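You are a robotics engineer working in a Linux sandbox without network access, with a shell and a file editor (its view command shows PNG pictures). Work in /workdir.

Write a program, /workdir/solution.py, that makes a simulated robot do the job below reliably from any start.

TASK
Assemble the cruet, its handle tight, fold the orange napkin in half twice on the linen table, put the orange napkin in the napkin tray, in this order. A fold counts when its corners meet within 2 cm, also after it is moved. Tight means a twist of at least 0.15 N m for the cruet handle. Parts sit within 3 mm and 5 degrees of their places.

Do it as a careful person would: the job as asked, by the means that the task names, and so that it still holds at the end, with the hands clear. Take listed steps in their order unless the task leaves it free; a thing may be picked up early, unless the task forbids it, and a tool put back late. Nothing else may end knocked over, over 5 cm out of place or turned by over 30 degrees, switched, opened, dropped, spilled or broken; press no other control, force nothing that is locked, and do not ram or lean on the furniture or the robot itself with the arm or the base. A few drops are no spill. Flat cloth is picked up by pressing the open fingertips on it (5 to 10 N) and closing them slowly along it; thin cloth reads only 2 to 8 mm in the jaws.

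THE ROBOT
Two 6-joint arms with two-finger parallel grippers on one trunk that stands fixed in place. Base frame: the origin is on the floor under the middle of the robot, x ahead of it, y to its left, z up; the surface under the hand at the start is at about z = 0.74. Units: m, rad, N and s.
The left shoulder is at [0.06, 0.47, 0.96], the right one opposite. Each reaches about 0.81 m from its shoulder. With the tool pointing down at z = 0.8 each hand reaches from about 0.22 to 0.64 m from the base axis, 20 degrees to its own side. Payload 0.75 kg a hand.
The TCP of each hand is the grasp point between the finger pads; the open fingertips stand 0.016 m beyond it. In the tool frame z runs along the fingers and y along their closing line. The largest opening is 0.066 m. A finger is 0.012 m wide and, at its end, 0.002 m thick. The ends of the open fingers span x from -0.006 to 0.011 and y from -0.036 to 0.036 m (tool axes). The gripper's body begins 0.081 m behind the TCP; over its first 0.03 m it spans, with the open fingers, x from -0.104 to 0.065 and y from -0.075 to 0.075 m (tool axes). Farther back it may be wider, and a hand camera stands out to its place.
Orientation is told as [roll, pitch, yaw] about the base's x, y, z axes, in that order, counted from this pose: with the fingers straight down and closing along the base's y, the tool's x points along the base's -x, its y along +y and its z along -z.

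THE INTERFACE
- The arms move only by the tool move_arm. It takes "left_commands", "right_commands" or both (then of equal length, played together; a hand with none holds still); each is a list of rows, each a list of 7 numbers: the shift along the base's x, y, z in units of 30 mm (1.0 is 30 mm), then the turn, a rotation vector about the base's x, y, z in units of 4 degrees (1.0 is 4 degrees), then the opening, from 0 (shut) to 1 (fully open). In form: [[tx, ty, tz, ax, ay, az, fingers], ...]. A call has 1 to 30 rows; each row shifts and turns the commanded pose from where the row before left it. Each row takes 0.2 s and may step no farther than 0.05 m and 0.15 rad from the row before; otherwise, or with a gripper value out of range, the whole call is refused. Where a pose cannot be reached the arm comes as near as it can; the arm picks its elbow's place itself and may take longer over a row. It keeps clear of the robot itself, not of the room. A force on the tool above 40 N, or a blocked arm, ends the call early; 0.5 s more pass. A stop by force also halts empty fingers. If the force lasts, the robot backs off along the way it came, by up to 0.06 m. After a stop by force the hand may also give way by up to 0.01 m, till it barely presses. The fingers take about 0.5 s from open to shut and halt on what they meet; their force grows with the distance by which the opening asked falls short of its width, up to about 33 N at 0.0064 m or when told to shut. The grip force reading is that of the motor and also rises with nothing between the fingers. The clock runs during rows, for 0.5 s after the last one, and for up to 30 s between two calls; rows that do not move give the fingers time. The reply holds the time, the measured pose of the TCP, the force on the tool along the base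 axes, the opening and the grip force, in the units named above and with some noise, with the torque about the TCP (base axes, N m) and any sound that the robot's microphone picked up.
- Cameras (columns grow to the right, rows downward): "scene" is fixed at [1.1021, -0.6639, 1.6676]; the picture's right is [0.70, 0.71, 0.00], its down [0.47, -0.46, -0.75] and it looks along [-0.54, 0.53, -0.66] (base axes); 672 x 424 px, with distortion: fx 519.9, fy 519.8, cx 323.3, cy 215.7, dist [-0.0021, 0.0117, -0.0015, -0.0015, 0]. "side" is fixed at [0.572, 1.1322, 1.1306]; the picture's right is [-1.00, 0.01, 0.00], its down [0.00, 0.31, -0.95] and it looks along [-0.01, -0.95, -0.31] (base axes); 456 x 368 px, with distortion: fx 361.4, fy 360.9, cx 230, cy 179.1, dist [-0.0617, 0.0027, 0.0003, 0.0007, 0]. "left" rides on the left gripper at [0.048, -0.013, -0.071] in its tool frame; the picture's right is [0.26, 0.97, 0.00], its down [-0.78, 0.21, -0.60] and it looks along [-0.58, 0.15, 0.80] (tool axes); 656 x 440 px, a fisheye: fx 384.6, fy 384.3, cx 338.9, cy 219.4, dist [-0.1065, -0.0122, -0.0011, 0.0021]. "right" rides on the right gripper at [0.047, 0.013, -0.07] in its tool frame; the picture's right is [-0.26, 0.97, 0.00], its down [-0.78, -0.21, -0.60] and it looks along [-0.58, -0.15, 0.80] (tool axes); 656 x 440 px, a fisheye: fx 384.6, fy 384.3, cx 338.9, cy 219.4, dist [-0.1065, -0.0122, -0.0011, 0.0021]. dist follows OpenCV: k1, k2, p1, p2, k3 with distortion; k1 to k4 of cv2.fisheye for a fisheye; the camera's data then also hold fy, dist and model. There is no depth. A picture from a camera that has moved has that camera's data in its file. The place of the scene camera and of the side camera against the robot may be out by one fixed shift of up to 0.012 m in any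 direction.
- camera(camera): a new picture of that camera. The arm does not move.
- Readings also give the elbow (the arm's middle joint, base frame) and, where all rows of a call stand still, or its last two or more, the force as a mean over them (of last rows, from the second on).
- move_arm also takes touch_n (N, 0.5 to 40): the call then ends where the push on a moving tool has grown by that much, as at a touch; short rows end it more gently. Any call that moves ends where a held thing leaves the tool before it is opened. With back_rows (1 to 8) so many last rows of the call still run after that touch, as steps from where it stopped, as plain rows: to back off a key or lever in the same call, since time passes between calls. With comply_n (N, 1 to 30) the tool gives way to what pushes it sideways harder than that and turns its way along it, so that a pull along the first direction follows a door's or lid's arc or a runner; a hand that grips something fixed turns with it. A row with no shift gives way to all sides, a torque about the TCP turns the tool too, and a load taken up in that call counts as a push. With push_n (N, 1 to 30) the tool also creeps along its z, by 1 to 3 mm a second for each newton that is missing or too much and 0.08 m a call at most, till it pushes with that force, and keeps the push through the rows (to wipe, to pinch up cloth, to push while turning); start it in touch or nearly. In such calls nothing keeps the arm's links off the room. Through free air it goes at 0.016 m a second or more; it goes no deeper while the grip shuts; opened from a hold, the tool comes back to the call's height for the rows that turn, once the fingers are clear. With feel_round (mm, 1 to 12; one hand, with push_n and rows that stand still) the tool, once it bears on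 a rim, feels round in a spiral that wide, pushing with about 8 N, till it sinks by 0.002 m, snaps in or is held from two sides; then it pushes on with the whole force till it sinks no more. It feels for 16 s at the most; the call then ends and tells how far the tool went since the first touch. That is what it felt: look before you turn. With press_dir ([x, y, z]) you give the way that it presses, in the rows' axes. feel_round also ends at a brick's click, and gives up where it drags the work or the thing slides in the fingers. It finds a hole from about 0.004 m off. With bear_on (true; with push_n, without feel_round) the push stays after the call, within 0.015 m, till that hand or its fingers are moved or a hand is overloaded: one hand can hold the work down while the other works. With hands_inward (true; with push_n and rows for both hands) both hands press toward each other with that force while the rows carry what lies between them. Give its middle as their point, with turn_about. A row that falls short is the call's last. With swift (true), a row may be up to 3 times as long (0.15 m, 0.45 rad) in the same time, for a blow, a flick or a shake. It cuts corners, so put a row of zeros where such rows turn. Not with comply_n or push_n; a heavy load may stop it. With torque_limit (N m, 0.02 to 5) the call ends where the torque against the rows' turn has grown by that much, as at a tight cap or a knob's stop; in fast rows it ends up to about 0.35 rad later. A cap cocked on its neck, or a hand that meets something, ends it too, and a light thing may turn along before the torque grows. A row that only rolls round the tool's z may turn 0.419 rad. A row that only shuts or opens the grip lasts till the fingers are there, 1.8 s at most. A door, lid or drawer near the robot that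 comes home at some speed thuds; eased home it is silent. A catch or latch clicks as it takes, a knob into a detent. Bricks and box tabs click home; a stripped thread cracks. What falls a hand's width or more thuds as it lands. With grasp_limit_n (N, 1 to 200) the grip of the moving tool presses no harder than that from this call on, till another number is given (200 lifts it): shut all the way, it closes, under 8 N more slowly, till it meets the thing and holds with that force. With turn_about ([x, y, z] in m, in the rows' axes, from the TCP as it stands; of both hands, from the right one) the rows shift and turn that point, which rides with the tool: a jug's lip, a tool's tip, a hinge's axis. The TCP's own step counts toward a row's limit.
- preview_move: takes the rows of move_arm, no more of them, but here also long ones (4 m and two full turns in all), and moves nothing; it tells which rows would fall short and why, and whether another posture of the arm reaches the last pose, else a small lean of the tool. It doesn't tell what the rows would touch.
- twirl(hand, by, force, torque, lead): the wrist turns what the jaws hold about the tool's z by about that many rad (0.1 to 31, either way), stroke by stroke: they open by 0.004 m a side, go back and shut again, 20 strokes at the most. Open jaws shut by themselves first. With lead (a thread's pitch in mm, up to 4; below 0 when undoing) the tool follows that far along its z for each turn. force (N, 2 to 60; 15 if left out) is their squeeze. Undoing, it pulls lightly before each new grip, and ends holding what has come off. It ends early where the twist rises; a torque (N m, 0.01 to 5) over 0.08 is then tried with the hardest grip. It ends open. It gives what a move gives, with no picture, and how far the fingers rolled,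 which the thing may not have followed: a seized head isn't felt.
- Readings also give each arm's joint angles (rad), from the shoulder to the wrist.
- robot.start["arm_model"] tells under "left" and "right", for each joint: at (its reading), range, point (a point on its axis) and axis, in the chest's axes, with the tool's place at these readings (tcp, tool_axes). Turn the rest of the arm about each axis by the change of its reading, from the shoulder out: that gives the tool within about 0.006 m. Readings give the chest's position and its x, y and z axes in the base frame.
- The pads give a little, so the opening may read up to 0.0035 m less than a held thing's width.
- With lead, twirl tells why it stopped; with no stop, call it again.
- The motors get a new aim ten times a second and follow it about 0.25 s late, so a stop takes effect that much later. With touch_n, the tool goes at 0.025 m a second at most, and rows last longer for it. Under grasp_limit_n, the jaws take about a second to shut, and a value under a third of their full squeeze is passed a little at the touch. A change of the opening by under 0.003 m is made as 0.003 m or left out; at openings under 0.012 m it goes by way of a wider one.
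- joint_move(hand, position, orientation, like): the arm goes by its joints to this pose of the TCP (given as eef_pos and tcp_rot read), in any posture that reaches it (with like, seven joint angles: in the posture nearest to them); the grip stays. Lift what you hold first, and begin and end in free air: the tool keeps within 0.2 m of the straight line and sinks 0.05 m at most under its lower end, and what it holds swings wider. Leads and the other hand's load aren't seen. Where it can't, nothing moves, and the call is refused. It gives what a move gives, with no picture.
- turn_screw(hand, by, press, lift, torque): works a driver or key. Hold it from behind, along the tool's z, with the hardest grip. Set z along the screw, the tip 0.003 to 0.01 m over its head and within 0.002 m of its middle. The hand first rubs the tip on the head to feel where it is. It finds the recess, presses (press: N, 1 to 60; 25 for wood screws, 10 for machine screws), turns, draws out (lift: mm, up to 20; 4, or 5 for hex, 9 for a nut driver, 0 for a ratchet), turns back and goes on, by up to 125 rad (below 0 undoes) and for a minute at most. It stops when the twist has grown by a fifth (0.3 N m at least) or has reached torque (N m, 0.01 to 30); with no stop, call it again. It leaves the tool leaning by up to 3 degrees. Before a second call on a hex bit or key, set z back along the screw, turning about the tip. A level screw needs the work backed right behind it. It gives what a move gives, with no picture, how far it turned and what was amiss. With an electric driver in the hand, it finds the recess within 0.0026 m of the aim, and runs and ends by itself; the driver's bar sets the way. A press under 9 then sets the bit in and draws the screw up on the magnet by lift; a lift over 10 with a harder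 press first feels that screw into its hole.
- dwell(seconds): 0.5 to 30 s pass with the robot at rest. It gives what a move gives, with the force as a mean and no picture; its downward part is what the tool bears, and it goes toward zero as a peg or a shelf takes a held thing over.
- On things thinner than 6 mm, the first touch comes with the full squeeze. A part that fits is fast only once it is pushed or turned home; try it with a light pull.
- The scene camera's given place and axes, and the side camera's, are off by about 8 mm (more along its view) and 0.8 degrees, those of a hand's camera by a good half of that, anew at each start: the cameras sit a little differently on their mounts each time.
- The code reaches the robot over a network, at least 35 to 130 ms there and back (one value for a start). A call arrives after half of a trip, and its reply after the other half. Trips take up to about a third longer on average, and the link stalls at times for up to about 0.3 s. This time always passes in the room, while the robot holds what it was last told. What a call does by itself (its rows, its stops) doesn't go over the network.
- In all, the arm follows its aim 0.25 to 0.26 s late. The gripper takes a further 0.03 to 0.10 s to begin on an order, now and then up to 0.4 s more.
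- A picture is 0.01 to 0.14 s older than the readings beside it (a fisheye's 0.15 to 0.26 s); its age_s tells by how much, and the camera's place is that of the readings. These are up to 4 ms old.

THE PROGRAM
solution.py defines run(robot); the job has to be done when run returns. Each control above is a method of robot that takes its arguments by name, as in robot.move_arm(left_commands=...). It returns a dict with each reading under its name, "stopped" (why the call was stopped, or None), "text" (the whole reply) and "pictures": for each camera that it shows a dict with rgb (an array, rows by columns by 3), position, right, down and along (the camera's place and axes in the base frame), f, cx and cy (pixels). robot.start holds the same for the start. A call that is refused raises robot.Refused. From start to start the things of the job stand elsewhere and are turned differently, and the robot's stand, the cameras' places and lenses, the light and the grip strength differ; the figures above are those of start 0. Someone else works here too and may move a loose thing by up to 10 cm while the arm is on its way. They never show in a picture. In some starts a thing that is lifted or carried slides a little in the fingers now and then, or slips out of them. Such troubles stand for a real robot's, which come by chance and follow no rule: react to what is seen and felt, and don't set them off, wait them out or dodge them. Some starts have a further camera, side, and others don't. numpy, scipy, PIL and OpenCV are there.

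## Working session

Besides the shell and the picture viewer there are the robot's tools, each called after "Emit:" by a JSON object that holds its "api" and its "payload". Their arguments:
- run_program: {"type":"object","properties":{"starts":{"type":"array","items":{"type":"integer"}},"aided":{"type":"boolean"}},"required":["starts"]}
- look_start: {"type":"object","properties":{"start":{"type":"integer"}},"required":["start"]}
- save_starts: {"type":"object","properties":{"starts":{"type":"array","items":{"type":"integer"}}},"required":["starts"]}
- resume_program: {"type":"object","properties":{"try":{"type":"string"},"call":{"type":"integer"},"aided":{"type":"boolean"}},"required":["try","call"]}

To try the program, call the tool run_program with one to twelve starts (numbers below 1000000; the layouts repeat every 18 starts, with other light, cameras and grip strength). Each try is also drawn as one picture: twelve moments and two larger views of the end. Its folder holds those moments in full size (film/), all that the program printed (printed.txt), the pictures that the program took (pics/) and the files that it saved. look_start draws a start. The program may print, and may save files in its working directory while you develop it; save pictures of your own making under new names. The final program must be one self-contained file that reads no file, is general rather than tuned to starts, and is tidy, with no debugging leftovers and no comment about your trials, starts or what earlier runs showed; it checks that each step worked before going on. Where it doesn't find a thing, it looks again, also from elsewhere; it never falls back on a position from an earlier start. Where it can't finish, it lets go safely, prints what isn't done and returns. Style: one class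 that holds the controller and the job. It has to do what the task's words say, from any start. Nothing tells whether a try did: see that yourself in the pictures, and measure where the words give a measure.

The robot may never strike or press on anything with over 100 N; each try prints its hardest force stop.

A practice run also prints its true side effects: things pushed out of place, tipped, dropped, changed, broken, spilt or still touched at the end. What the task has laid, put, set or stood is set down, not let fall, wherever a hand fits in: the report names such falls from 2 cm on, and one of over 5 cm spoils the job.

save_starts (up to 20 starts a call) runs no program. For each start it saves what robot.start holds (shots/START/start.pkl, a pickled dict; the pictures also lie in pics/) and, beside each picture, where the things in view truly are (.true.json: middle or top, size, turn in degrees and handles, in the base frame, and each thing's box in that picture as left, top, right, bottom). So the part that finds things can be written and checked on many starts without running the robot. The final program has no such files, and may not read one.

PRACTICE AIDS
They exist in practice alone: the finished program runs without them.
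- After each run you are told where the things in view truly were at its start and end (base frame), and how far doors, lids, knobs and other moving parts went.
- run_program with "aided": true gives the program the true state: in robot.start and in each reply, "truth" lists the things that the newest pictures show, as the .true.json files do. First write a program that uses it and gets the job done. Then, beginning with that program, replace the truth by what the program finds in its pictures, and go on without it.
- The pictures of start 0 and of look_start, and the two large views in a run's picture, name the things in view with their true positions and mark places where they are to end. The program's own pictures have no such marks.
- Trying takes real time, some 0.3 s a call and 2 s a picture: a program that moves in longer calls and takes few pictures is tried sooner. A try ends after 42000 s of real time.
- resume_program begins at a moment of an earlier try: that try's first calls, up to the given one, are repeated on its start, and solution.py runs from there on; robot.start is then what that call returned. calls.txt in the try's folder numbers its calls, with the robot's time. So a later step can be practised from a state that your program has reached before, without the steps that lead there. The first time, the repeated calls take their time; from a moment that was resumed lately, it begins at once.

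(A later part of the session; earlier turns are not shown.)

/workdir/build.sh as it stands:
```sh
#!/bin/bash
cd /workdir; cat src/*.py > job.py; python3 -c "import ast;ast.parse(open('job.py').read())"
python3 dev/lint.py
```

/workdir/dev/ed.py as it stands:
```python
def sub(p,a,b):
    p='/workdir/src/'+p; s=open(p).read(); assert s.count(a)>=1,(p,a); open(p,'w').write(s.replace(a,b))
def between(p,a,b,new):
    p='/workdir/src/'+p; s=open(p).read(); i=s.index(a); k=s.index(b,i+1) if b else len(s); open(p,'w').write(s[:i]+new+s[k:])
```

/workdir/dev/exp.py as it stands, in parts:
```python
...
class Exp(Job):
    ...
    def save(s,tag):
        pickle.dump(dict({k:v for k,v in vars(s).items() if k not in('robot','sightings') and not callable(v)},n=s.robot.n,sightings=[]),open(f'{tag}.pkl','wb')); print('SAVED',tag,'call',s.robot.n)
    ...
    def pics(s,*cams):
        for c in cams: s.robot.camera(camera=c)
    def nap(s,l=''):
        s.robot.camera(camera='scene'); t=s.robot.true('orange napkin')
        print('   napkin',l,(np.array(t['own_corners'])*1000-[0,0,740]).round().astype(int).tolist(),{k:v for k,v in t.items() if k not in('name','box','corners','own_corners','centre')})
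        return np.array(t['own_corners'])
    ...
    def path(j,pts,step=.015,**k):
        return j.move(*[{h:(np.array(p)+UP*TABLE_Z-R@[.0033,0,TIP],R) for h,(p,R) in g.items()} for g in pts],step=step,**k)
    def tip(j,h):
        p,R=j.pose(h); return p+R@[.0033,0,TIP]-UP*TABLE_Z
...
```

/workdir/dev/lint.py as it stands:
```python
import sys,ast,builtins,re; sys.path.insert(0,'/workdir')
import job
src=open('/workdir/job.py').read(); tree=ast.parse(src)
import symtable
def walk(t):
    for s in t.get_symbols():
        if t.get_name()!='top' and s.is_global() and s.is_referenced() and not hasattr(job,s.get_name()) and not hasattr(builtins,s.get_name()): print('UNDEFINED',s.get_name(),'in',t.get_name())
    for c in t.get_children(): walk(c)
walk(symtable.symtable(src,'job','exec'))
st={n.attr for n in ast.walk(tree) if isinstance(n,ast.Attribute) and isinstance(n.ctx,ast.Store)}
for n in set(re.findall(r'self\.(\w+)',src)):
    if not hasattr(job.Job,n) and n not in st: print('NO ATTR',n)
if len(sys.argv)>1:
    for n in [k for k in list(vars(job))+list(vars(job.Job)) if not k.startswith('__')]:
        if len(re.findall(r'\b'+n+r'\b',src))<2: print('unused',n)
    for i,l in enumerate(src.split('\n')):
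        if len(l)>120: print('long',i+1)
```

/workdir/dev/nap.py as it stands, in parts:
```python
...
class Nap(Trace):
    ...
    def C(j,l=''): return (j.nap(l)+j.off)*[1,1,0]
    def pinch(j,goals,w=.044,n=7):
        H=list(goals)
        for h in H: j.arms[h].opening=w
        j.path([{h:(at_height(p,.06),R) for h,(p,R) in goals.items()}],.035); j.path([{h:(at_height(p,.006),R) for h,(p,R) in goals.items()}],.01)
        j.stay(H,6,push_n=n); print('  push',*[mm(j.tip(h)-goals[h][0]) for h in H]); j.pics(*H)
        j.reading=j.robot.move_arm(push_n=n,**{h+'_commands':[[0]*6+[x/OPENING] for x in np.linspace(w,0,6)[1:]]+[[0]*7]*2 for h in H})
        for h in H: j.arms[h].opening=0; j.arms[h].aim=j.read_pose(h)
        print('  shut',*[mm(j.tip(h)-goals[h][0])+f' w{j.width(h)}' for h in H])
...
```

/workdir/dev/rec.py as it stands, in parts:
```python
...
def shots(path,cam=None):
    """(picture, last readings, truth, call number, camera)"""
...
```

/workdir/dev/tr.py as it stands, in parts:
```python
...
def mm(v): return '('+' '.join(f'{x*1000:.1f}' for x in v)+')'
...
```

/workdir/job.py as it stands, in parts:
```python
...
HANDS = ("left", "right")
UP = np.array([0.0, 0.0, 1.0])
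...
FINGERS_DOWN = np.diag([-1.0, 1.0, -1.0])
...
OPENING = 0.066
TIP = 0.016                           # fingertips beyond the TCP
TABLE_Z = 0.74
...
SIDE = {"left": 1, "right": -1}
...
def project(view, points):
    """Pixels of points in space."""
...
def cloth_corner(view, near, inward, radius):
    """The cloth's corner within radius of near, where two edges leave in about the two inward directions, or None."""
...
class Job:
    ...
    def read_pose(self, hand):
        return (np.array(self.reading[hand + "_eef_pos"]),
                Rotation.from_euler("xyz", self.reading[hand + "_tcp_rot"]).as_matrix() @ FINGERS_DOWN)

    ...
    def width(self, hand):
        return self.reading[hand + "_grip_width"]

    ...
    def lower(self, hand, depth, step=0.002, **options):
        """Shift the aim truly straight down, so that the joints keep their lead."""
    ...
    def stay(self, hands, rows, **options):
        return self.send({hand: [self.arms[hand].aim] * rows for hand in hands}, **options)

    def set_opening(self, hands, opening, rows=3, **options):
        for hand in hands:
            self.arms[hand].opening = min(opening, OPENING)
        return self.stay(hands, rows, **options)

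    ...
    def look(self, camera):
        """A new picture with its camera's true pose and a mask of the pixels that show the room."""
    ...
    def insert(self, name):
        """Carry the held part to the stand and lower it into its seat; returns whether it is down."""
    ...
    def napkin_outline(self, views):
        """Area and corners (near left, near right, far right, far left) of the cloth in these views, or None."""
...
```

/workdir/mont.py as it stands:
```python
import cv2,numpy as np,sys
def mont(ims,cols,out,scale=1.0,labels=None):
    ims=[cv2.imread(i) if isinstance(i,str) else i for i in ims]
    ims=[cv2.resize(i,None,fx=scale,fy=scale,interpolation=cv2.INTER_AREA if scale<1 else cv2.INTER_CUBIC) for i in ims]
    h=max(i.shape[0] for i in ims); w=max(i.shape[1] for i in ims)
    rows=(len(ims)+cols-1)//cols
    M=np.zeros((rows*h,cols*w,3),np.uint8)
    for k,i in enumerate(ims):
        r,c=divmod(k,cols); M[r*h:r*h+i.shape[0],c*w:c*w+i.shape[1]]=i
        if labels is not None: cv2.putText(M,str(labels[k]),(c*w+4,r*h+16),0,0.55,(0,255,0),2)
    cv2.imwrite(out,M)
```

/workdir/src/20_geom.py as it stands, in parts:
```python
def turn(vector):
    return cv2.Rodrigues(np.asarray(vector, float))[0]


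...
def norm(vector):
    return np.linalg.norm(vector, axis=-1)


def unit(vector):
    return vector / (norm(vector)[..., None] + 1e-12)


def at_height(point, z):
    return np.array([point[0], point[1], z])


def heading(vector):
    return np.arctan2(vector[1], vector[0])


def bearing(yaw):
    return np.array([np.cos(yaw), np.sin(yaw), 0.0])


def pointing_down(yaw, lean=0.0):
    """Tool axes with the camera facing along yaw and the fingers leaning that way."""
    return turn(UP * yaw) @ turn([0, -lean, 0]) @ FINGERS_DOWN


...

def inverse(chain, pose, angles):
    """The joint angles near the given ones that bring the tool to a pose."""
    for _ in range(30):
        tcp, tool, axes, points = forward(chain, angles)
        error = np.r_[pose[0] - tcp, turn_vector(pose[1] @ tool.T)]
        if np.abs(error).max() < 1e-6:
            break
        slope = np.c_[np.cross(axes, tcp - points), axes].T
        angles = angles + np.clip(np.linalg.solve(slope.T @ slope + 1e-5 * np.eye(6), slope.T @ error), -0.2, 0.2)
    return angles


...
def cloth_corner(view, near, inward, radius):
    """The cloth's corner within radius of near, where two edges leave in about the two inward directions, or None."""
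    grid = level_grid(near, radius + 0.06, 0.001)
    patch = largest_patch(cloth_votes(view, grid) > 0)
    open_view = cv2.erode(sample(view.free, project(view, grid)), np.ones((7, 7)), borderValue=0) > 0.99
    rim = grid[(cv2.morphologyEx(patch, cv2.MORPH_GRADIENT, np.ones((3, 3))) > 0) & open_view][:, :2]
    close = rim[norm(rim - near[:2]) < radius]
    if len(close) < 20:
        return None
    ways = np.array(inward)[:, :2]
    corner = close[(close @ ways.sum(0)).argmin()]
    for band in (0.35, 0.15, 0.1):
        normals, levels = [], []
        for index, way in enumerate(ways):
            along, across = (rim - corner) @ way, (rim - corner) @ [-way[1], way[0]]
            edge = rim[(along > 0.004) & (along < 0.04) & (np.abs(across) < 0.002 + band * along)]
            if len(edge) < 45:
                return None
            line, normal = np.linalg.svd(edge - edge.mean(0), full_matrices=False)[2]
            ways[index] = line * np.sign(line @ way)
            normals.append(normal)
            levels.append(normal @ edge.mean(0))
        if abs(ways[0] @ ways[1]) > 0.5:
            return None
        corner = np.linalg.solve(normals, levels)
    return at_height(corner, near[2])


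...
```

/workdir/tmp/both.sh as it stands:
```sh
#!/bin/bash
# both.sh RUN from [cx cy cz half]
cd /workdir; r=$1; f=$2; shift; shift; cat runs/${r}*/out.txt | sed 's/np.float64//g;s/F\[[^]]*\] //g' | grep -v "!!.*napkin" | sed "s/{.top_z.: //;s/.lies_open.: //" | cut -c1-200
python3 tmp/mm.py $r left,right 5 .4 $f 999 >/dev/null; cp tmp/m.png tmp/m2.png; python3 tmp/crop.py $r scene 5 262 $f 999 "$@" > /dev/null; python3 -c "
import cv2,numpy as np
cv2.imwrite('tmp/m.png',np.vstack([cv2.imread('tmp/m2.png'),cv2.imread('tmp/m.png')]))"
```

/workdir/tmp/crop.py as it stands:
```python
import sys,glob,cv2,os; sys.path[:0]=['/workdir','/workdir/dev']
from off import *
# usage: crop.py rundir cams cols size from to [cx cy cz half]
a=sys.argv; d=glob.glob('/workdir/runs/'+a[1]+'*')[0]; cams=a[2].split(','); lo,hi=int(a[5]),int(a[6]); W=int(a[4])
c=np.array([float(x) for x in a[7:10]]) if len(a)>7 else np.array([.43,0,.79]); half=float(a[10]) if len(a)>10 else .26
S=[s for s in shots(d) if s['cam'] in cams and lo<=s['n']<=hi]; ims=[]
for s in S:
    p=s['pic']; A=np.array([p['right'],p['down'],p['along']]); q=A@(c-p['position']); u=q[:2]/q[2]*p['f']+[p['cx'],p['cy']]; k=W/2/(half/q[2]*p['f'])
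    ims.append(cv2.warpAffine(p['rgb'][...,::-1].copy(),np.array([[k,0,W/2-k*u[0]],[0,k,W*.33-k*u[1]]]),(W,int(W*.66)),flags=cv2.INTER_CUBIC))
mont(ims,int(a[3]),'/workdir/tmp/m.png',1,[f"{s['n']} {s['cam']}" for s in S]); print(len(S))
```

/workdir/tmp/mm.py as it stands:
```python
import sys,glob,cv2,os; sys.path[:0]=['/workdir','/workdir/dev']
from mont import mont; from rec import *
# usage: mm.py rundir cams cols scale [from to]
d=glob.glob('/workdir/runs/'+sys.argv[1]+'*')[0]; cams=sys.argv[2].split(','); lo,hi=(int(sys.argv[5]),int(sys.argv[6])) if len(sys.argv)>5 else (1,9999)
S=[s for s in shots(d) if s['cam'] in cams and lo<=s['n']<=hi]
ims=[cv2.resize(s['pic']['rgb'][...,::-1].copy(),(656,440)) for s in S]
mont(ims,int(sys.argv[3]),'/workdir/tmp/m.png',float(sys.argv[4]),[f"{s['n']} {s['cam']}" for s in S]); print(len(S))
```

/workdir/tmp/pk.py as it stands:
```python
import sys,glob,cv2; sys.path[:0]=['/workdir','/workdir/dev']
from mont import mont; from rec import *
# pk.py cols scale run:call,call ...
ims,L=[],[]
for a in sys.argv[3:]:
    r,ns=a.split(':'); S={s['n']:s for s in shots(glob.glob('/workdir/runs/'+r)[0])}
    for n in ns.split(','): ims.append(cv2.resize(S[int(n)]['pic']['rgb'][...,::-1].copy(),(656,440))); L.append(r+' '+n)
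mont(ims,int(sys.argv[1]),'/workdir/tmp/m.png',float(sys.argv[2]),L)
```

View /workdir/tmp/m.png

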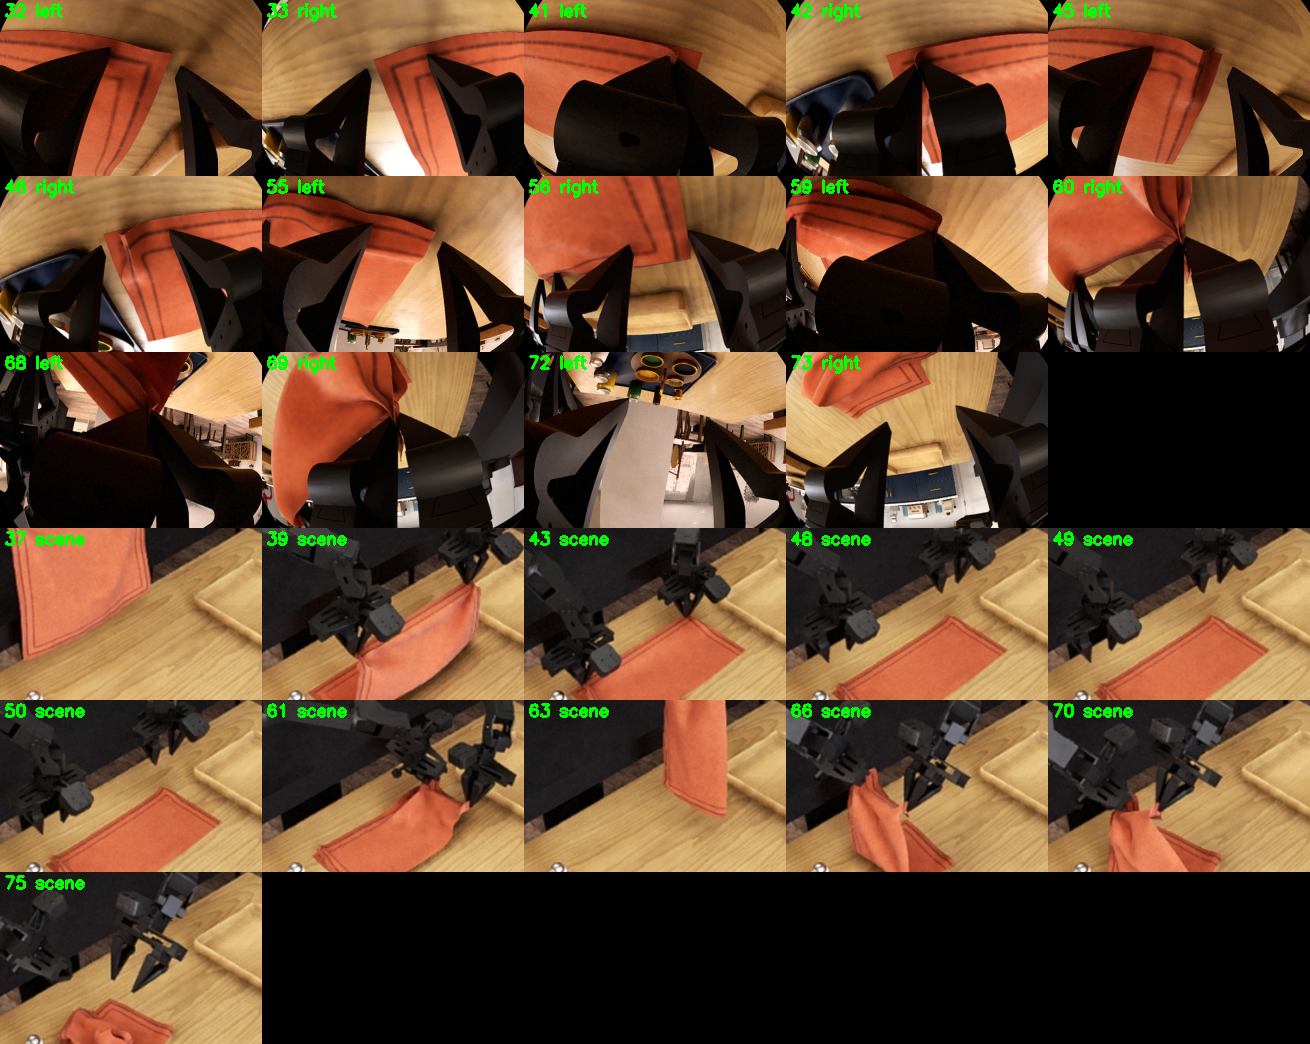

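```bash
cd /workdir; python3 tmp/pk.py 3 .66 025_start0:45,56,60,55,59,64
```

```text
(no output)
```

View /workdir/tmp/m.png

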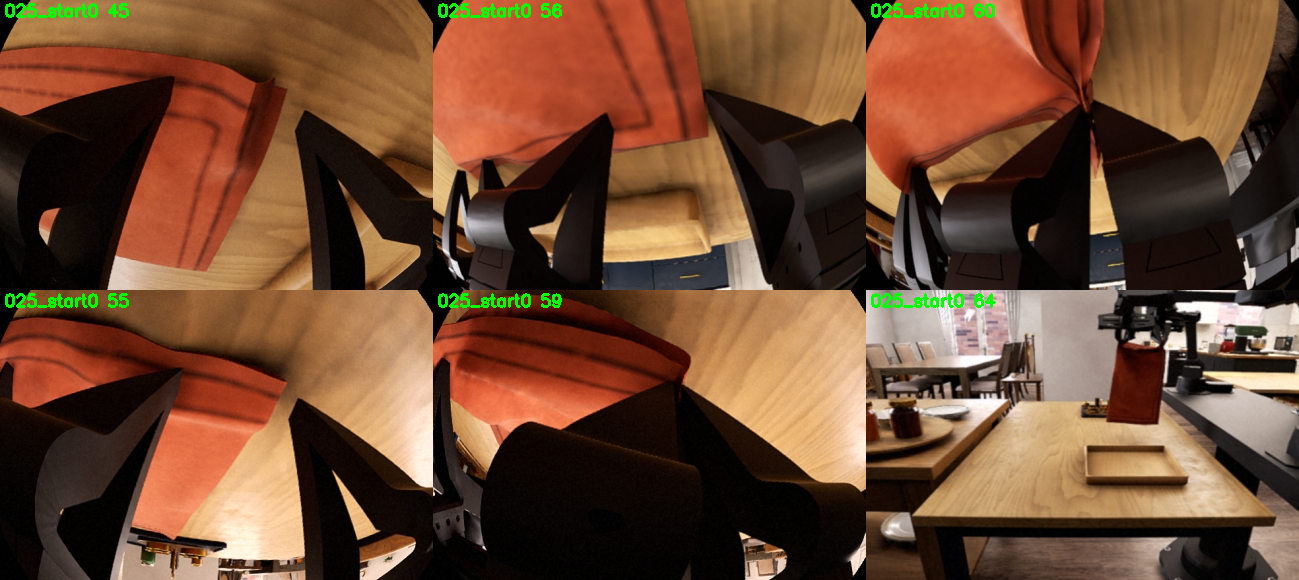

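```bash
cd /workdir && cat > tmp/p.py <<'EOF'
import sys; sys.path.insert(0,'dev')
from ed import *
sub('20_geom.py','''    """The joint angles near the given ones that bring the tool to a pose."""
''','''    """The joint angles near the given ones that bring the tool to a pose, or as near as the arm reaches."""
    pose = pose[0] - overreach(chain, pose, 0.993), pose[1]
''')
sub('20_geom.py','''def inverse(''','''def overreach(chain, pose, stretch):
    """By how much a pose takes the wrist beyond a share of the arm's length."""
    shoulder, elbow, wrist = chain.points[[1, 2, 4]]
    way = pose[0] + pose[1] @ chain.tool.T @ (wrist - chain.tcp) - shoulder
    return unit(way) * max(0.0, norm(way) - stretch * (norm(elbow - shoulder) + norm(wrist - elbow)))


def inverse(''')
s=open('dev/nap.py').read()
s=s[:s.index('    def pinch(')]+'''    def pinch(j,goals,w=.042,n=7):
        """goals: hand -> (inner finger's point, outward direction, R)"""
        H=list(goals)
        for h in H: j.arms[h].opening=w
        c={h:p+o*w/2 for h,(p,o,R) in goals.items()}
        j.path([{h:(at_height(c[h],.06),goals[h][2]) for h in H}],.035); j.path([{h:(at_height(c[h],.004),goals[h][2]) for h in H}],.01)
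        print('  near',*[mm(j.tip(h)-c[h]) for h in H])
        j.stay(H,6,push_n=n,press_dir=[0,0,-1]); print('  push',*[mm(j.tip(h)-c[h]) for h in H]); j.pics(*H)
        j.reading=j.robot.move_arm(push_n=n,press_dir=[0,0,-1],**{h+'_commands':[[*(-goals[h][1]*w/2/5/.03*j.still),0,0,0,x/OPENING] for x in np.linspace(w,0,6)[1:]]+[[0]*7]*2 for h in H})
        for h in H: j.arms[h].opening=0; j.arms[h].aim=j.read_pose(h)
        print('  shut',*[mm(j.tip(h)-goals[h][0])+f' w{j.width(h)}' for h in H])
    still=1
    def lay(j,half,R,x0,yc,lower,zr=.02,short=.012):
        def at(c,yaw,z): return {h:(at_height(c+SIDE[h]*half*bearing(yaw+np.pi/2),z),turn(UP*yaw)@R[h]) for h in HANDS}
        j.path([at([x0,yc,0],0,.36)],.02); j.stay(HANDS,5); j.C('hang'); j.pics('side')
        j.path([at([x0+x,yc,0],0,z) for x,z in((0,.325),(.06,.28),(.18,.175))],.015); C=j.C('laid'); j.pics('side')
        c,u=lower(C); e=c+u*short
        j.path([at(e+u*b,heading(u),z) for b,z in((.1,.135),(.05,.08),(.01,.035),(0,zr))],.015); print('  w',j.width('left'),j.width('right')); j.pics(*HANDS); j.C('down')
        j.set_opening(HANDS,.05)
        j.path([at(e,heading(u),.08)],.02); j.pics(*HANDS); return j.C('fold')
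    def fold1(j,inset=.012,side=.037,x0=.22,yc=-.04):
        C=j.C(); u=unit(C[3]+C[2]-C[0]-C[1]); v=np.cross(UP,u); R=pointing_down(heading(u))
        P=dict(left=C[0]+u*inset-v*side,right=C[1]+u*inset+v*side)
        j.path([{h:(P[h]+UP*.15,R) for h in HANDS}],.04)
        j.pinch({h:(P[h],v*SIDE[h],R) for h in HANDS})
        j.path([{h:(P[h]+UP*z,R) for h in HANDS} for z in(.04,.15)],.015)
        return j.lay(norm(P['left']-P['right'])/2,{h:FINGERS_DOWN for h in HANDS},x0,yc,lambda C:(C[2:].mean(0),np.cross(unit(C[3]-C[2]),UP)))
    def fold2(j,inset=.012,side=.035):
        C=j.C(); a=(C[0]+C[3])/2; b=(C[1]+C[2])/2; u=unit(b-a); v=np.cross(UP,u); a=C[3]
        N=j.napkin_outline([j.look('scene')]); W=((N.points-a)@v)[np.abs((N.points-a)@u-.03)<.02].max(); print('outline',W)
        P=dict(right=a+u*inset+v*side,left=a+u*inset+v*(W-side)); R={h:pointing_down(heading(u),.35*SIDE[h]) for h in HANDS}
        j.path([{h:(P[h]+UP*.12+v*SIDE[h]*.05,R[h]) for h in HANDS}],.04)
        j.pinch({h:(P[h],v*SIDE[h],R[h]) for h in HANDS})
        c=(P['left']+P['right'])/2; half=norm(P['left']-P['right'])/2
        j.path([{h:(P[h]+UP*.04,R[h]) for h in HANDS}],.012); j.pics(*HANDS); j.C('lift')
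        def at(t,z):
            yaw=heading(u)*(1-t); cc=c+(np.array([.27,0,0])-c)*min(1,z/.3)
            return {h:(at_height(cc+SIDE[h]*half*bearing(yaw+np.pi/2),z),turn(UP*yaw)@turn([-SIDE[h]*.35*min(1,3*t),0,0])@pointing_down(0,.35*SIDE[h]*(1-t))) for h in HANDS}
        j.path([at(0,.15),at(0,.28)]+[at(t,.36) for t in(.2,.4,.6,.8,1)],.02)
        return j.lay(half,{h:at(1,1)[h][1] for h in HANDS},.27,0,lambda C:(C[1:3].mean(0)+[0,side+half,0],np.array([1.,0,0])))
'''
open('dev/nap.py','w').write(s)
EOF
python3 tmp/p.py; ./build.sh; cat > solution.py <<'EOF'
import sys; sys.path[:0]=['/workdir/dev']
from nap import *
def run(robot):
    j=Nap(robot,'025_start0/fold1')
    j.fold2(); j.save('fold2')
EOF
sed -i 's/left,right 5/left,right,side 5/' tmp/both.sh
```

```text
(no output)
```

Emit:
{"api": "resume_program", "payload": {"try": "025_start0", "call": 48, "aided": true}}

```text
start 0: the program ran to its end; ended at 99 s after 31 calls; force stops 0; side effects: none; picture: runs/026_start0/film.png
truly, at the start (base frame, m): salt pot middle [0.355, -0.272, 0.775], turned -90.0 degrees; pepper pot middle [0.355, -0.342, 0.775], turned -90.0 degrees; oregano pot middle [0.433, -0.45, 0.775], turned -90.0 degrees; mustard pot middle [0.352, -0.418, 0.775], turned -90.0 degrees; cruet column middle [0.5, -0.45, 0.771], turned -90.0 degrees; cruet handle middle [0.55, -0.42, 0.764], turned -90.0 degrees; orange napkin middle [0.452, 0.001, 0.741], its own corners [[0.273, 0.178, 0.741], [0.278, -0.178, 0.741], [0.629, -0.172, 0.741], [0.625, 0.174, 0.741]], 98% lying open; linen table top [0.545, -0.02, 0.74], turned -90.0 degrees; napkin tray top [0.445, 0.32, 0.745], turned -90.0 degrees; cruet tray middle [0.445, -0.36, 0.746], turned -90.0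 degrees; cruet stand middle [0.489, -0.324, 0.783], turned -90.0 degrees; napkin tray middle [0.445, 0.32, 0.755], turned -90.0 degrees
truly, at the end (base frame, m): salt pot middle [0.355, -0.272, 0.775], turned -90.0 degrees; pepper pot middle [0.355, -0.342, 0.775], turned -90.0 degrees; oregano pot middle [0.433, -0.45, 0.775], turned -90.0 degrees; mustard pot middle [0.352, -0.418, 0.775], turned -90.0 degrees; cruet column middle [0.5, -0.45, 0.771], turned -90.0 degrees; cruet handle middle [0.55, -0.42, 0.764], turned -90.0 degrees; orange napkin middle [0.458, -0.061, 0.75], its own corners [[0.428, -0.111, 0.742], [0.409, -0.134, 0.742], [0.387, -0.127, 0.741], [0.429, -0.093, 0.743]], 26% lying open; linen table top [0.545, -0.02, 0.74], turned -90.0 degrees; napkin tray top [0.445, 0.32, 0.745], turned -90.0 degrees; cruet stand middle [0.489, -0.324, 0.783], turned -90.0 degrees; cruet tray middle [0.445, -0.36, 0.746], turned -90.0 degrees; napkin tray middle [0.445, 0.32, 0.755], turned -90.0 degrees
```

```bash
cd /workdir && tmp/both.sh 026 51 .33 0 .82 .28
```

```text
   napkin  [[308, 124, 2], [314, -209, 2], [312, -222, 1], [312, 131, 1]] 0.754, 0.51}
outline 0.17283249096523068
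  near (1.2 7.3 0.4) (4.6 -6.2 4.7)
  push (2.1 6.6 0.2) (6.7 -2.1 4.3)
  shut (11.4 5.5 -0.4) w0.0018 (-6.1 4.7 4.2) w0.0029
   napkin lift [[344, 127, 35], [288, -174, 1], [288, -187, 1], [347, 125, 26]] 0.8, 0.43}
   napkin hang [[280, -62, 339], [333, -140, 106], [335, -145, 91], [287, -52, 334]] 1.117, 0.09}
   napkin laid [[461, -62, 154], [419, -122, 14], [387, -122, 1], [468, -53, 149]] 0.933, 0.2}
  w 0.0018 0.0027
   napkin down [[422, -102, 2], [409, -134, 2], [387, -127, 1], [430, -92, 2]] 0.787, 0.25}
   napkin fold [[428, -111, 2], [409, -134, 2], [387, -127, 1], [429, -93, 3]] 0.786, 0.26}
SAVED fold2 call 79
```

View /workdir/tmp/m.png

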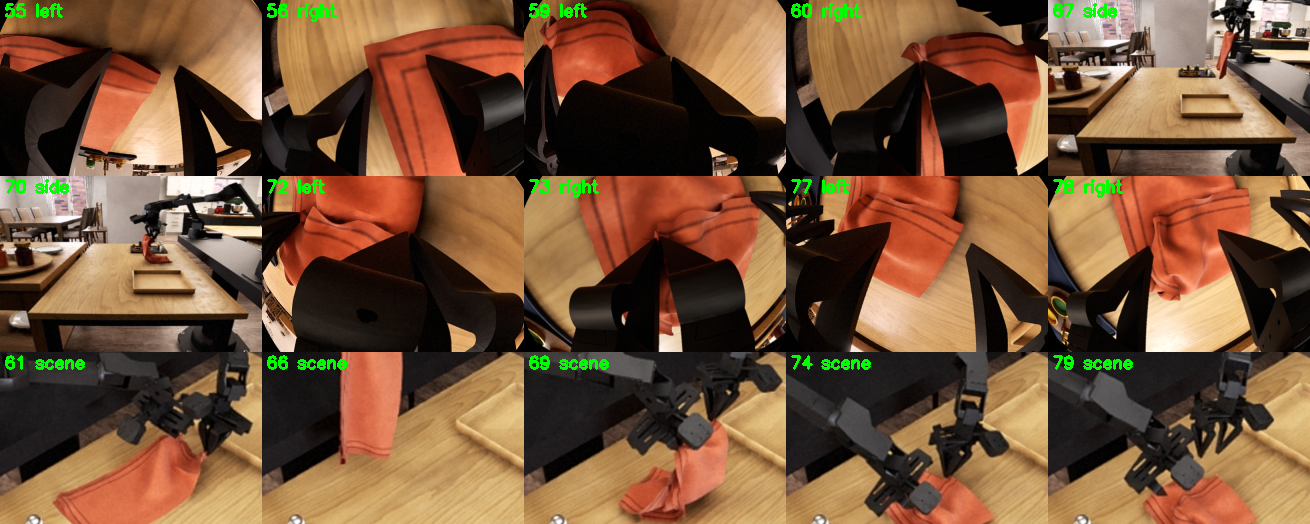

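```bash
cd /workdir && python3 tmp/crop.py 026 side 2 440 51 99 .36 0 .95 .4 && cp tmp/m.png tmp/m3.png && python3 tmp/crop.py 025 side 1 440 51 99 .36 0 .95 .4 && cp tmp/m.png tmp/m4.png && python3 tmp/pk.py 3 .671 026_start0:56,60,78 && python3 -c "
import cv2,numpy as np
r=cv2.imread
cv2.imwrite('tmp/m.png',np.vstack([np.hstack([r('tmp/m3.png'),r('tmp/m4.png')]),r('tmp/m.png')]))"
```

```text
2
1
```

View /workdir/tmp/m.png

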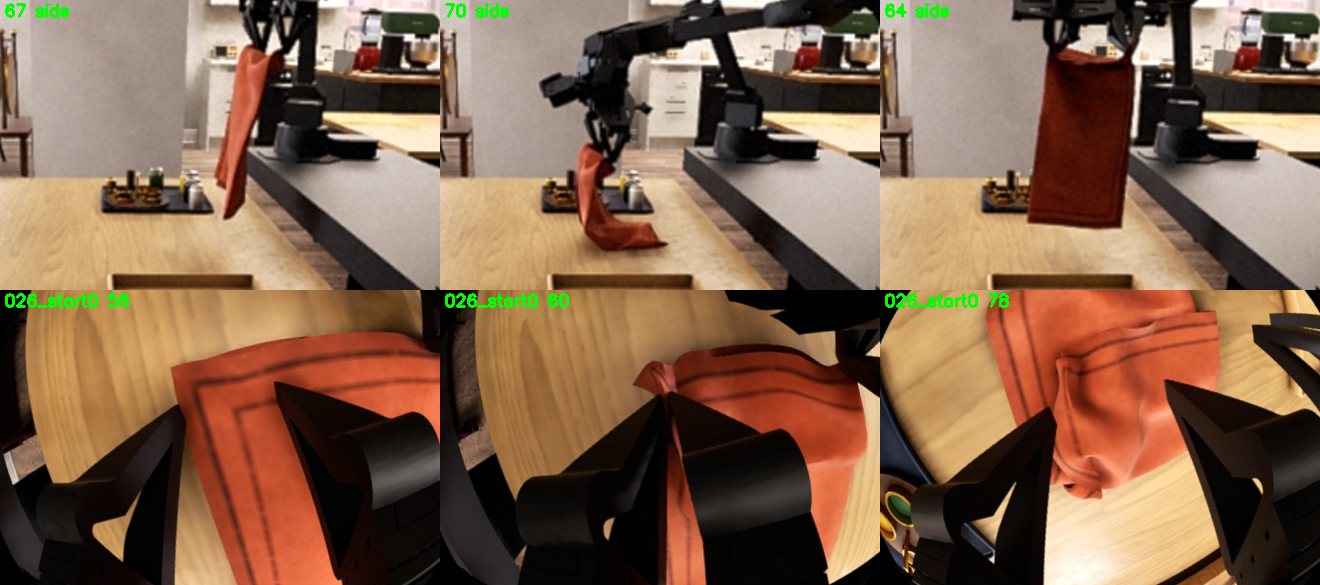

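```bash
cd /workdir && cat > tmp/zz.py <<'EOF'
import sys,glob,cv2; sys.path[:0]=['/workdir','/workdir/dev']
from off import *
# zz.py cols size  run:call:x,y,z(mm, z above table):half ...
W=int(sys.argv[2]); ims=[];L=[]; cache={}
for a in sys.argv[3:]:
    r,n,c,half=a.split(':'); d=glob.glob('/workdir/runs/'+r+'*')[0]
    if d not in cache: cache[d]={s['n']:s for s in shots(d)}
    p=cache[d][int(n)]['pic']; c=np.array([float(x) for x in c.split(',')])/1000+[0,0,.74]
    v=Record(place=np.array(p['position']),axes=np.array([p['right'],p['down'],p['along']]).T,dist=np.array(p['dist']),fisheye=p.get('model')=='fisheye',focal=p['f'],centre=np.array([p['cx'],p['cy']]))
    u=project(v,c); k=W/2/(float(half)/1000/norm(c-v.place)*p['f'])
    ims.append(cv2.warpAffine(p['rgb'][...,::-1].copy(),np.array([[k,0,W/2-k*u[0]],[0,k,W*.37-k*u[1]]]),(W,int(W*.75)),flags=cv2.INTER_CUBIC)); L.append(r+' '+n)
mont(ims,int(sys.argv[1]),'/workdir/tmp/m.png',1,L)
EOF
python3 tmp/zz.py 4 320 025:50:330,-200,0:60 025:61:320,-180,0:60 025:63:340,46,80:70 026:66:335,-120,110:70 025:46:330,-200,0:40 025:42:320,-200,10:40 025:66:340,-40,0:70 026:69:400,-100,0:70
```

```text
(no output)
```

View /workdir/tmp/m.png

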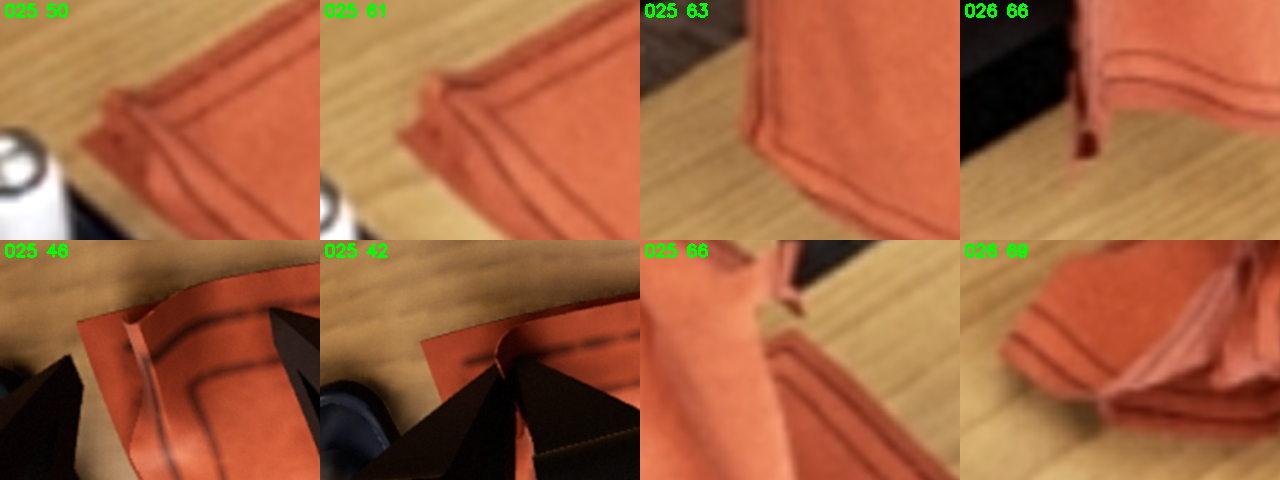

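```bash
cd /workdir; cat > dev/nap.py <<'EOF'
"""truth-based napkin experiments; heights relative to the table"""
from tr import *
SH={h:np.array([.06,.47*SIDE[h],0]) for h in HANDS}
X,Y=np.eye(3)[:2]
class Nap(Trace):
    def reach(j,h,p,yaw,least=0.):
        for l in np.arange(least,.85,.02):
            R=pointing_down(yaw,l)
            if not overreach(j.arms[h].true,(p+UP*TABLE_Z-R@[.0033,0,TIP],R),.975).any(): break
        return R
    def setup(j):
        T=j.nap(); j.off=(np.array([j.marks[i] for i in range(4)])-T).mean(0)*[1,1,0]
    def C(j,l=''): return (j.nap(l)+j.off)*[1,1,0]
    def press(j,G,w=.042,n=7,tol=.0025,tries=5):
        """G: hand -> Record(corner,along,inward,R,inset,side)"""
        aim={h:g.corner+g.along*g.inset+g.inward*(g.side-w/2) for h,g in G.items()}; H=list(G)
        for h in H: j.arms[h].opening=w
        j.path([{h:(at_height(aim[h],.06),G[h].R) for h in H}],.035)
        for k in range(tries):
            j.path([{h:(at_height(aim[h],z),G[h].R) for h in H} for z in(.03,.006)],.01)
            j.stay(H,5,push_n=n,press_dir=[0,0,-1])
            for h in list(H):
                g=G[h]; t=j.tip(h); c=cloth_corner(j.look(h),at_height(g.corner,TABLE_Z+t[2]),[g.along,g.inward],.035)
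                if c is None: print('  no corner',h); H.remove(h); continue
                g.corner=at_height(c,0); e=at_height(g.corner+g.along*g.inset+g.inward*(g.side-w/2)-t,0); print('  press',h,'err %.1f %.1f z %.1f'%(e@g.along*1e3,e@g.inward*1e3,t[2]*1e3))
                if norm([e@g.along,.8*e@g.inward])<tol: H.remove(h)
                else: aim[h]=aim[h]+e*(1 if k==0 else .7)
            if not H or k==tries-1: break
            j.path([{h:(j.tip(h)+UP*.025,G[h].R) for h in H}],.015)
    def pinch(j,G,w=.042,n=7,still=1):
        j.press(G,w,n); H=list(G)
        j.reading=j.robot.move_arm(push_n=n,press_dir=[0,0,-1],**{h+'_commands':[[0]*6+[w/OPENING]]*2+[[*(G[h].inward*w/2/5/.03*still),0,0,0,x/OPENING] for x in np.linspace(w,0,6)[1:]]+[[0]*7]*2 for h in H})
        for h in H: j.arms[h].opening=0; j.arms[h].aim=j.read_pose(h)
        print('  shut',*['%.1f %.1f'%tuple(1e3*np.array([G[h].along,G[h].inward])@(j.tip(h)-G[h].corner))+f' w{j.width(h)}' for h in H])
    def fold1(j,inset=.008,side=.037,x0=.2,yc=-.02,zr=.02):
        C=j.C(); u=unit(C[3]+C[2]-C[0]-C[1]); v=np.cross(UP,u); R=pointing_down(heading(u))
        G={h:Record(corner=C[i],along=u,inward=-v*SIDE[h],R=R,inset=inset,side=side) for i,h in enumerate(HANDS)}
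        j.path([{h:(G[h].corner+UP*.15,R) for h in HANDS}],.04); j.pinch(G); half=norm(C[0]-C[1])/2-side+.002
        def at(c,yaw,z): return {h:(at_height(c+SIDE[h]*half*bearing(yaw+np.pi/2),z),pointing_down(yaw)) for h in HANDS}
        j.path([at(C[:2].mean(0),heading(u),z) for z in(.04,.15)],.015)
        j.path([at([x0,yc,0],0,.35)],.02); j.C('hang')
        j.path([at([x0+x,yc,0],0,z) for x,z in((0,.315),(.05,.27),(.17,.175))],.015); C=j.C('laid')
        u=np.cross(unit(C[3]-C[2]),UP); e=C[2:].mean(0)+u*inset
        j.path([at(e+u*b,heading(u),z) for b,z in((.1,.135),(.05,.08),(.01,.035),(0,zr))],.015); j.C('down')
        j.set_opening(HANDS,.05)
        j.path([at(e,heading(u),.06)],.02); j.pics(*HANDS); C=j.C('fold')
        j.press({h:Record(corner=C[3-i],along=u,inward=-np.cross(UP,u)*SIDE[h],R=pointing_down(heading(u)),inset=.012,side=.03) for i,h in enumerate(HANDS)},tries=1)
        j.path([{h:(j.tip(h)+UP*.08,j.pose(h)[1]) for h in HANDS}],.02); return j.C('flat')
    def grip2(j,inset=.006,side=.037,lean=(.35,.35)):
        C=j.C(); u=unit(C[2]-C[3]); v=np.cross(UP,u); j.Y=dict(left=heading(u),right=heading(-u)); j.u,j.v=u,v
        G={h:Record(corner=c,along=u,inward=-v*SIDE[h],R=j.reach(h,c,j.Y[h],l),inset=inset,side=side) for h,c,l in zip(HANDS,(C[3]+v*.172,C[3]),lean)}
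        j.path([{h:(G[h].corner+UP*.12+v*SIDE[h]*.02,G[h].R) for h in HANDS}],.04); j.pinch(G); j.G=G
        j.path([{h:(j.tip(h)+UP*.04,G[h].R) for h in HANDS}],.012); j.pics(*HANDS); j.C('lift')
EOF
cat > solution.py <<'EOF'
import sys; sys.path[:0]=['/workdir/dev']
from nap import *
def run(robot):
    j=Nap(robot,'009_start0/survey'); j.setup()
    j.fold1(yc=.01); j.save('fold1'); j.grip2(); j.save('grip2')
EOF
```

```text
(no output)
```

Emit:
{"api": "resume_program", "payload": {"try": "009_start0", "call": 25, "aided": true}}

```text
start 0: the program ran to its end; ended at 88 s after 53 calls; force stops 0; side effects: dinner napkin is still touched; picture: runs/027_start0/film.png
truly, at the start (base frame, m): salt pot middle [0.355, -0.272, 0.775], turned -90.0 degrees; pepper pot middle [0.355, -0.342, 0.775], turned -90.0 degrees; oregano pot middle [0.433, -0.45, 0.775], turned -90.0 degrees; mustard pot middle [0.352, -0.418, 0.775], turned -90.0 degrees; cruet column middle [0.5, -0.45, 0.771], turned -90.0 degrees; cruet handle middle [0.55, -0.42, 0.764], turned -90.0 degrees; orange napkin middle [0.452, 0.001, 0.741], its own corners [[0.273, 0.178, 0.741], [0.278, -0.178, 0.741], [0.629, -0.172, 0.741], [0.625, 0.174, 0.741]], 98% lying open; linen table top [0.545, -0.02, 0.74], turned -90.0 degrees; napkin tray top [0.445, 0.32, 0.745], turned -90.0 degrees; cruet tray middle [0.445, -0.36, 0.746], turned -90.0 degrees; cruet stand middle [0.489, -0.324, 0.783], turned -90.0 degrees; napkin tray middle [0.445, 0.32, 0.755], turned -90.0 degrees
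truly, at the end (base frame, m): salt pot middle [0.355, -0.272, 0.775], turned -90.0 degrees; pepper pot middle [0.355, -0.342, 0.775], turned -90.0 degrees; oregano pot middle [0.433, -0.45, 0.775], turned -90.0 degrees; mustard pot middle [0.352, -0.418, 0.775], turned -90.0 degrees; cruet column middle [0.5, -0.45, 0.771], turned -90.0 degrees; cruet handle middle [0.55, -0.42, 0.764], turned -90.0 degrees; orange napkin middle [0.318, 0.015, 0.746], its own corners [[0.265, 0.187, 0.781], [0.228, -0.15, 0.741], [0.238, -0.166, 0.741], [0.238, 0.188, 0.741]], 48% lying open; linen table top [0.545, -0.02, 0.74], turned -90.0 degrees; napkin tray top [0.445, 0.32, 0.745], turned -90.0 degrees; napkin tray middle [0.445, 0.32, 0.755], turned -90.0 degrees
```

```bash
cd /workdir && tmp/both.sh 027 28 .33 0 .80 .25
```

```text
   napkin  [[273, 178, 1], [278, -178, 1], [629, -172, 1], [625, 174, 1]] 0.752, 0.98}
   napkin  [[273, 178, 1], [278, -178, 1], [629, -172, 1], [625, 174, 1]] 0.752, 0.98}
  press left err 1.9 4.1 z -2.3
  press right err 2.8 0.7 z 0.9
  press left err -1.0 1.4 z -2.3
  press right err -1.0 2.3 z 1.1
  shut 12.2 30.6 w0.0018 11.7 28.2 w0.0018
   napkin hang [[194, 151, 353], [192, -127, 351], [208, -171, 42], [211, 177, 40]] 1.106, 0.17}
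   napkin laid [[363, 150, 178], [362, -125, 174], [238, -173, 1], [230, 175, 1]] 0.93, 0.48}
   napkin down [[228, 144, 23], [235, -137, 19], [239, -173, 1], [231, 176, 1]] 0.775, 0.49}
   napkin fold [[228, 167, 2], [234, -157, 1], [239, -173, 1], [232, 176, 1]] 0.755, 0.5}
  press left err 1.6 -0.2 z -2.4
  press right err 4.0 -5.7 z 1.0
   napkin flat [[228, 167, 2], [234, -157, 1], [239, -173, 1], [232, 175, 1]] 0.755, 0.5}
SAVED fold1 call 58
   napkin  [[228, 167, 2], [234, -157, 1], [239, -173, 1], [232, 175, 1]] 0.755, 0.5}
  press left err 12.5 -2.5 z 0.2
  no corner right
  press left err -8.7 2.2 z 1.0
  press left err 0.0 1.5 z 1.1
  shut 7.3 26.2 w0.0018 -1.2 31.6 w0.0018
   napkin lift [[265, 187, 41], [228, -150, 1], [238, -166, 1], [238, 188, 1]] 0.795, 0.48}
SAVED grip2 call 78
```

View /workdir/tmp/m.png

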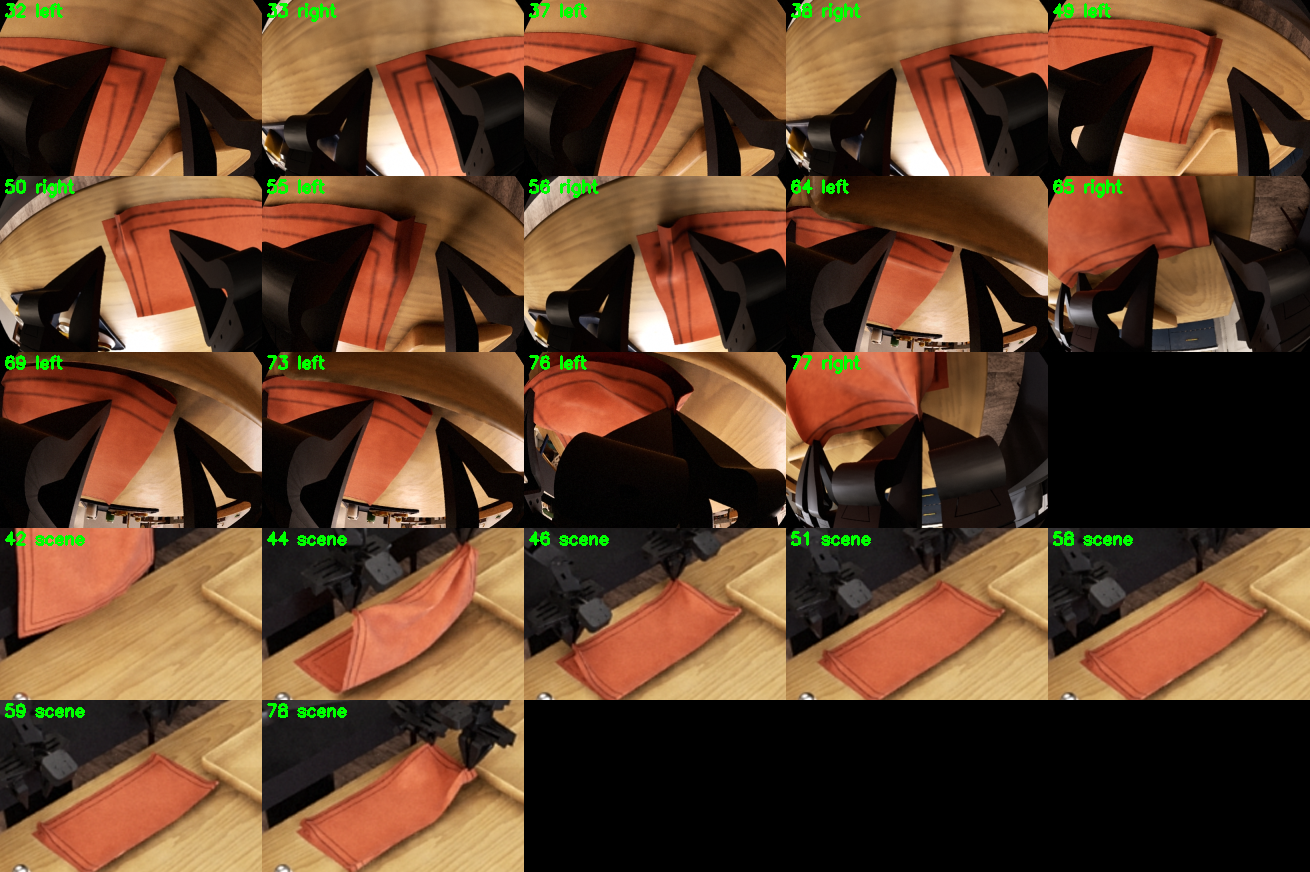

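```bash
cd /workdir && cat > tmp/p.py <<'EOF'
import sys; sys.path.insert(0,'dev')
from ed import *
sub('20_geom.py','(along < 0.04) &','(along < 0.06) &'); sub('20_geom.py','if len(edge) < 45','if len(edge) < 30')
s=open('dev/nap.py').read()
s=s[:s.index("        j.path([at(e+u*b")]+'''        j.path([at(e+u*b,heading(u),z) for b,z in((.1,.14),(.05,.1),(.005,zr))],.015); j.C('down')
        j.set_opening(HANDS,.05); j.pics(*HANDS); j.path([at(e,heading(u),.1)],.02); return j.C('fold')
    def flatten(j):
        C=j.C(); v=unit(C[3]-C[2]); u=np.cross(v,UP); R={h:pointing_down(heading(-v*SIDE[h])) for h in HANDS}
        for h in HANDS: j.arms[h].opening=.04
        def at(z): return {h:(C[3-i]+u*.03-v*SIDE[h]*.02+UP*z,R[h]) for i,h in enumerate(HANDS)}
        j.path([at(.08)],.03); j.path([at(.006)],.012); j.stay(HANDS,4,push_n=3); j.path([at(.08)],.02); return j.C('flat')
    def grip2(j,inset=.008,side=.037,lean=(.35,.2)):
        C=j.C(); u=unit(C[3]-C[2]); v=np.cross(UP,u); j.Y=dict(left=heading(-u),right=heading(u)); j.u,j.v=u,v
        G={h:Record(corner=c,along=u,inward=-v*SIDE[h],R=j.reach(h,c-v*SIDE[h]*.02+UP*.05,j.Y[h],l),inset=inset,side=side) for h,c,l in zip(HANDS,(C[2],C[2]-v*.172),lean)}
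        j.path([{h:(G[h].corner+UP*.1+v*SIDE[h]*.02,G[h].R) for h in HANDS}],.04); j.pinch(G); j.G=G
        j.path([{h:(j.tip(h)+UP*.04+u*.01,G[h].R) for h in HANDS}],.012); j.pics(*HANDS); j.C('lift')
    def flip2(j,zr=.03,short=.008):
        C=j.C(); u,v=j.u,j.v; c=(j.tip('left')+j.tip('right'))/2; half=(j.tip('left')-j.tip('right'))@v/2
        def at(c,z):
            Q={h:at_height(c+SIDE[h]*half*v,z) for h in HANDS}; return {h:(Q[h],j.reach(h,Q[h],j.Y[h],l)) for h,l in zip(HANDS,(.7,0))}
        e=c+u*((C[3]-c)@u-short)
        j.path([at(e-u*k,z) for k,z in((.25,.11),(.17,.16))],.015); j.C('top')
        j.path([at(e-u*k,z) for k,z in((.11,.14),(.055,.1),(.01,.05),(0,zr))],.015); print('  w',j.width('left'),j.width('right')); j.pics(*HANDS); j.C('down')
        j.set_opening(HANDS,.05); j.pics(*HANDS)
        j.path([at(e-u*.04,.12)],.02); j.pics(*HANDS); j.away(); return j.C('fold2')
    def away(j): j.path([{h:(np.array([.25,.3*SIDE[h],.25]),FINGERS_DOWN) for h in HANDS}],.04)
'''
open('dev/nap.py','w').write(s)
EOF
python3 tmp/p.py; ./build.sh; cat > solution.py <<'EOF'
import sys; sys.path[:0]=['/workdir/dev']
from nap import *
def run(robot):
    j=Nap(robot,'009_start0/survey'); j.setup()
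    j.fold1(yc=0,zr=.05,x0=.21); j.save('fold1'); j.flatten(); j.save('flat'); j.grip2(); j.save('grip2'); j.flip2(); j.save('fold2')
EOF
```

```text
(no output)
```

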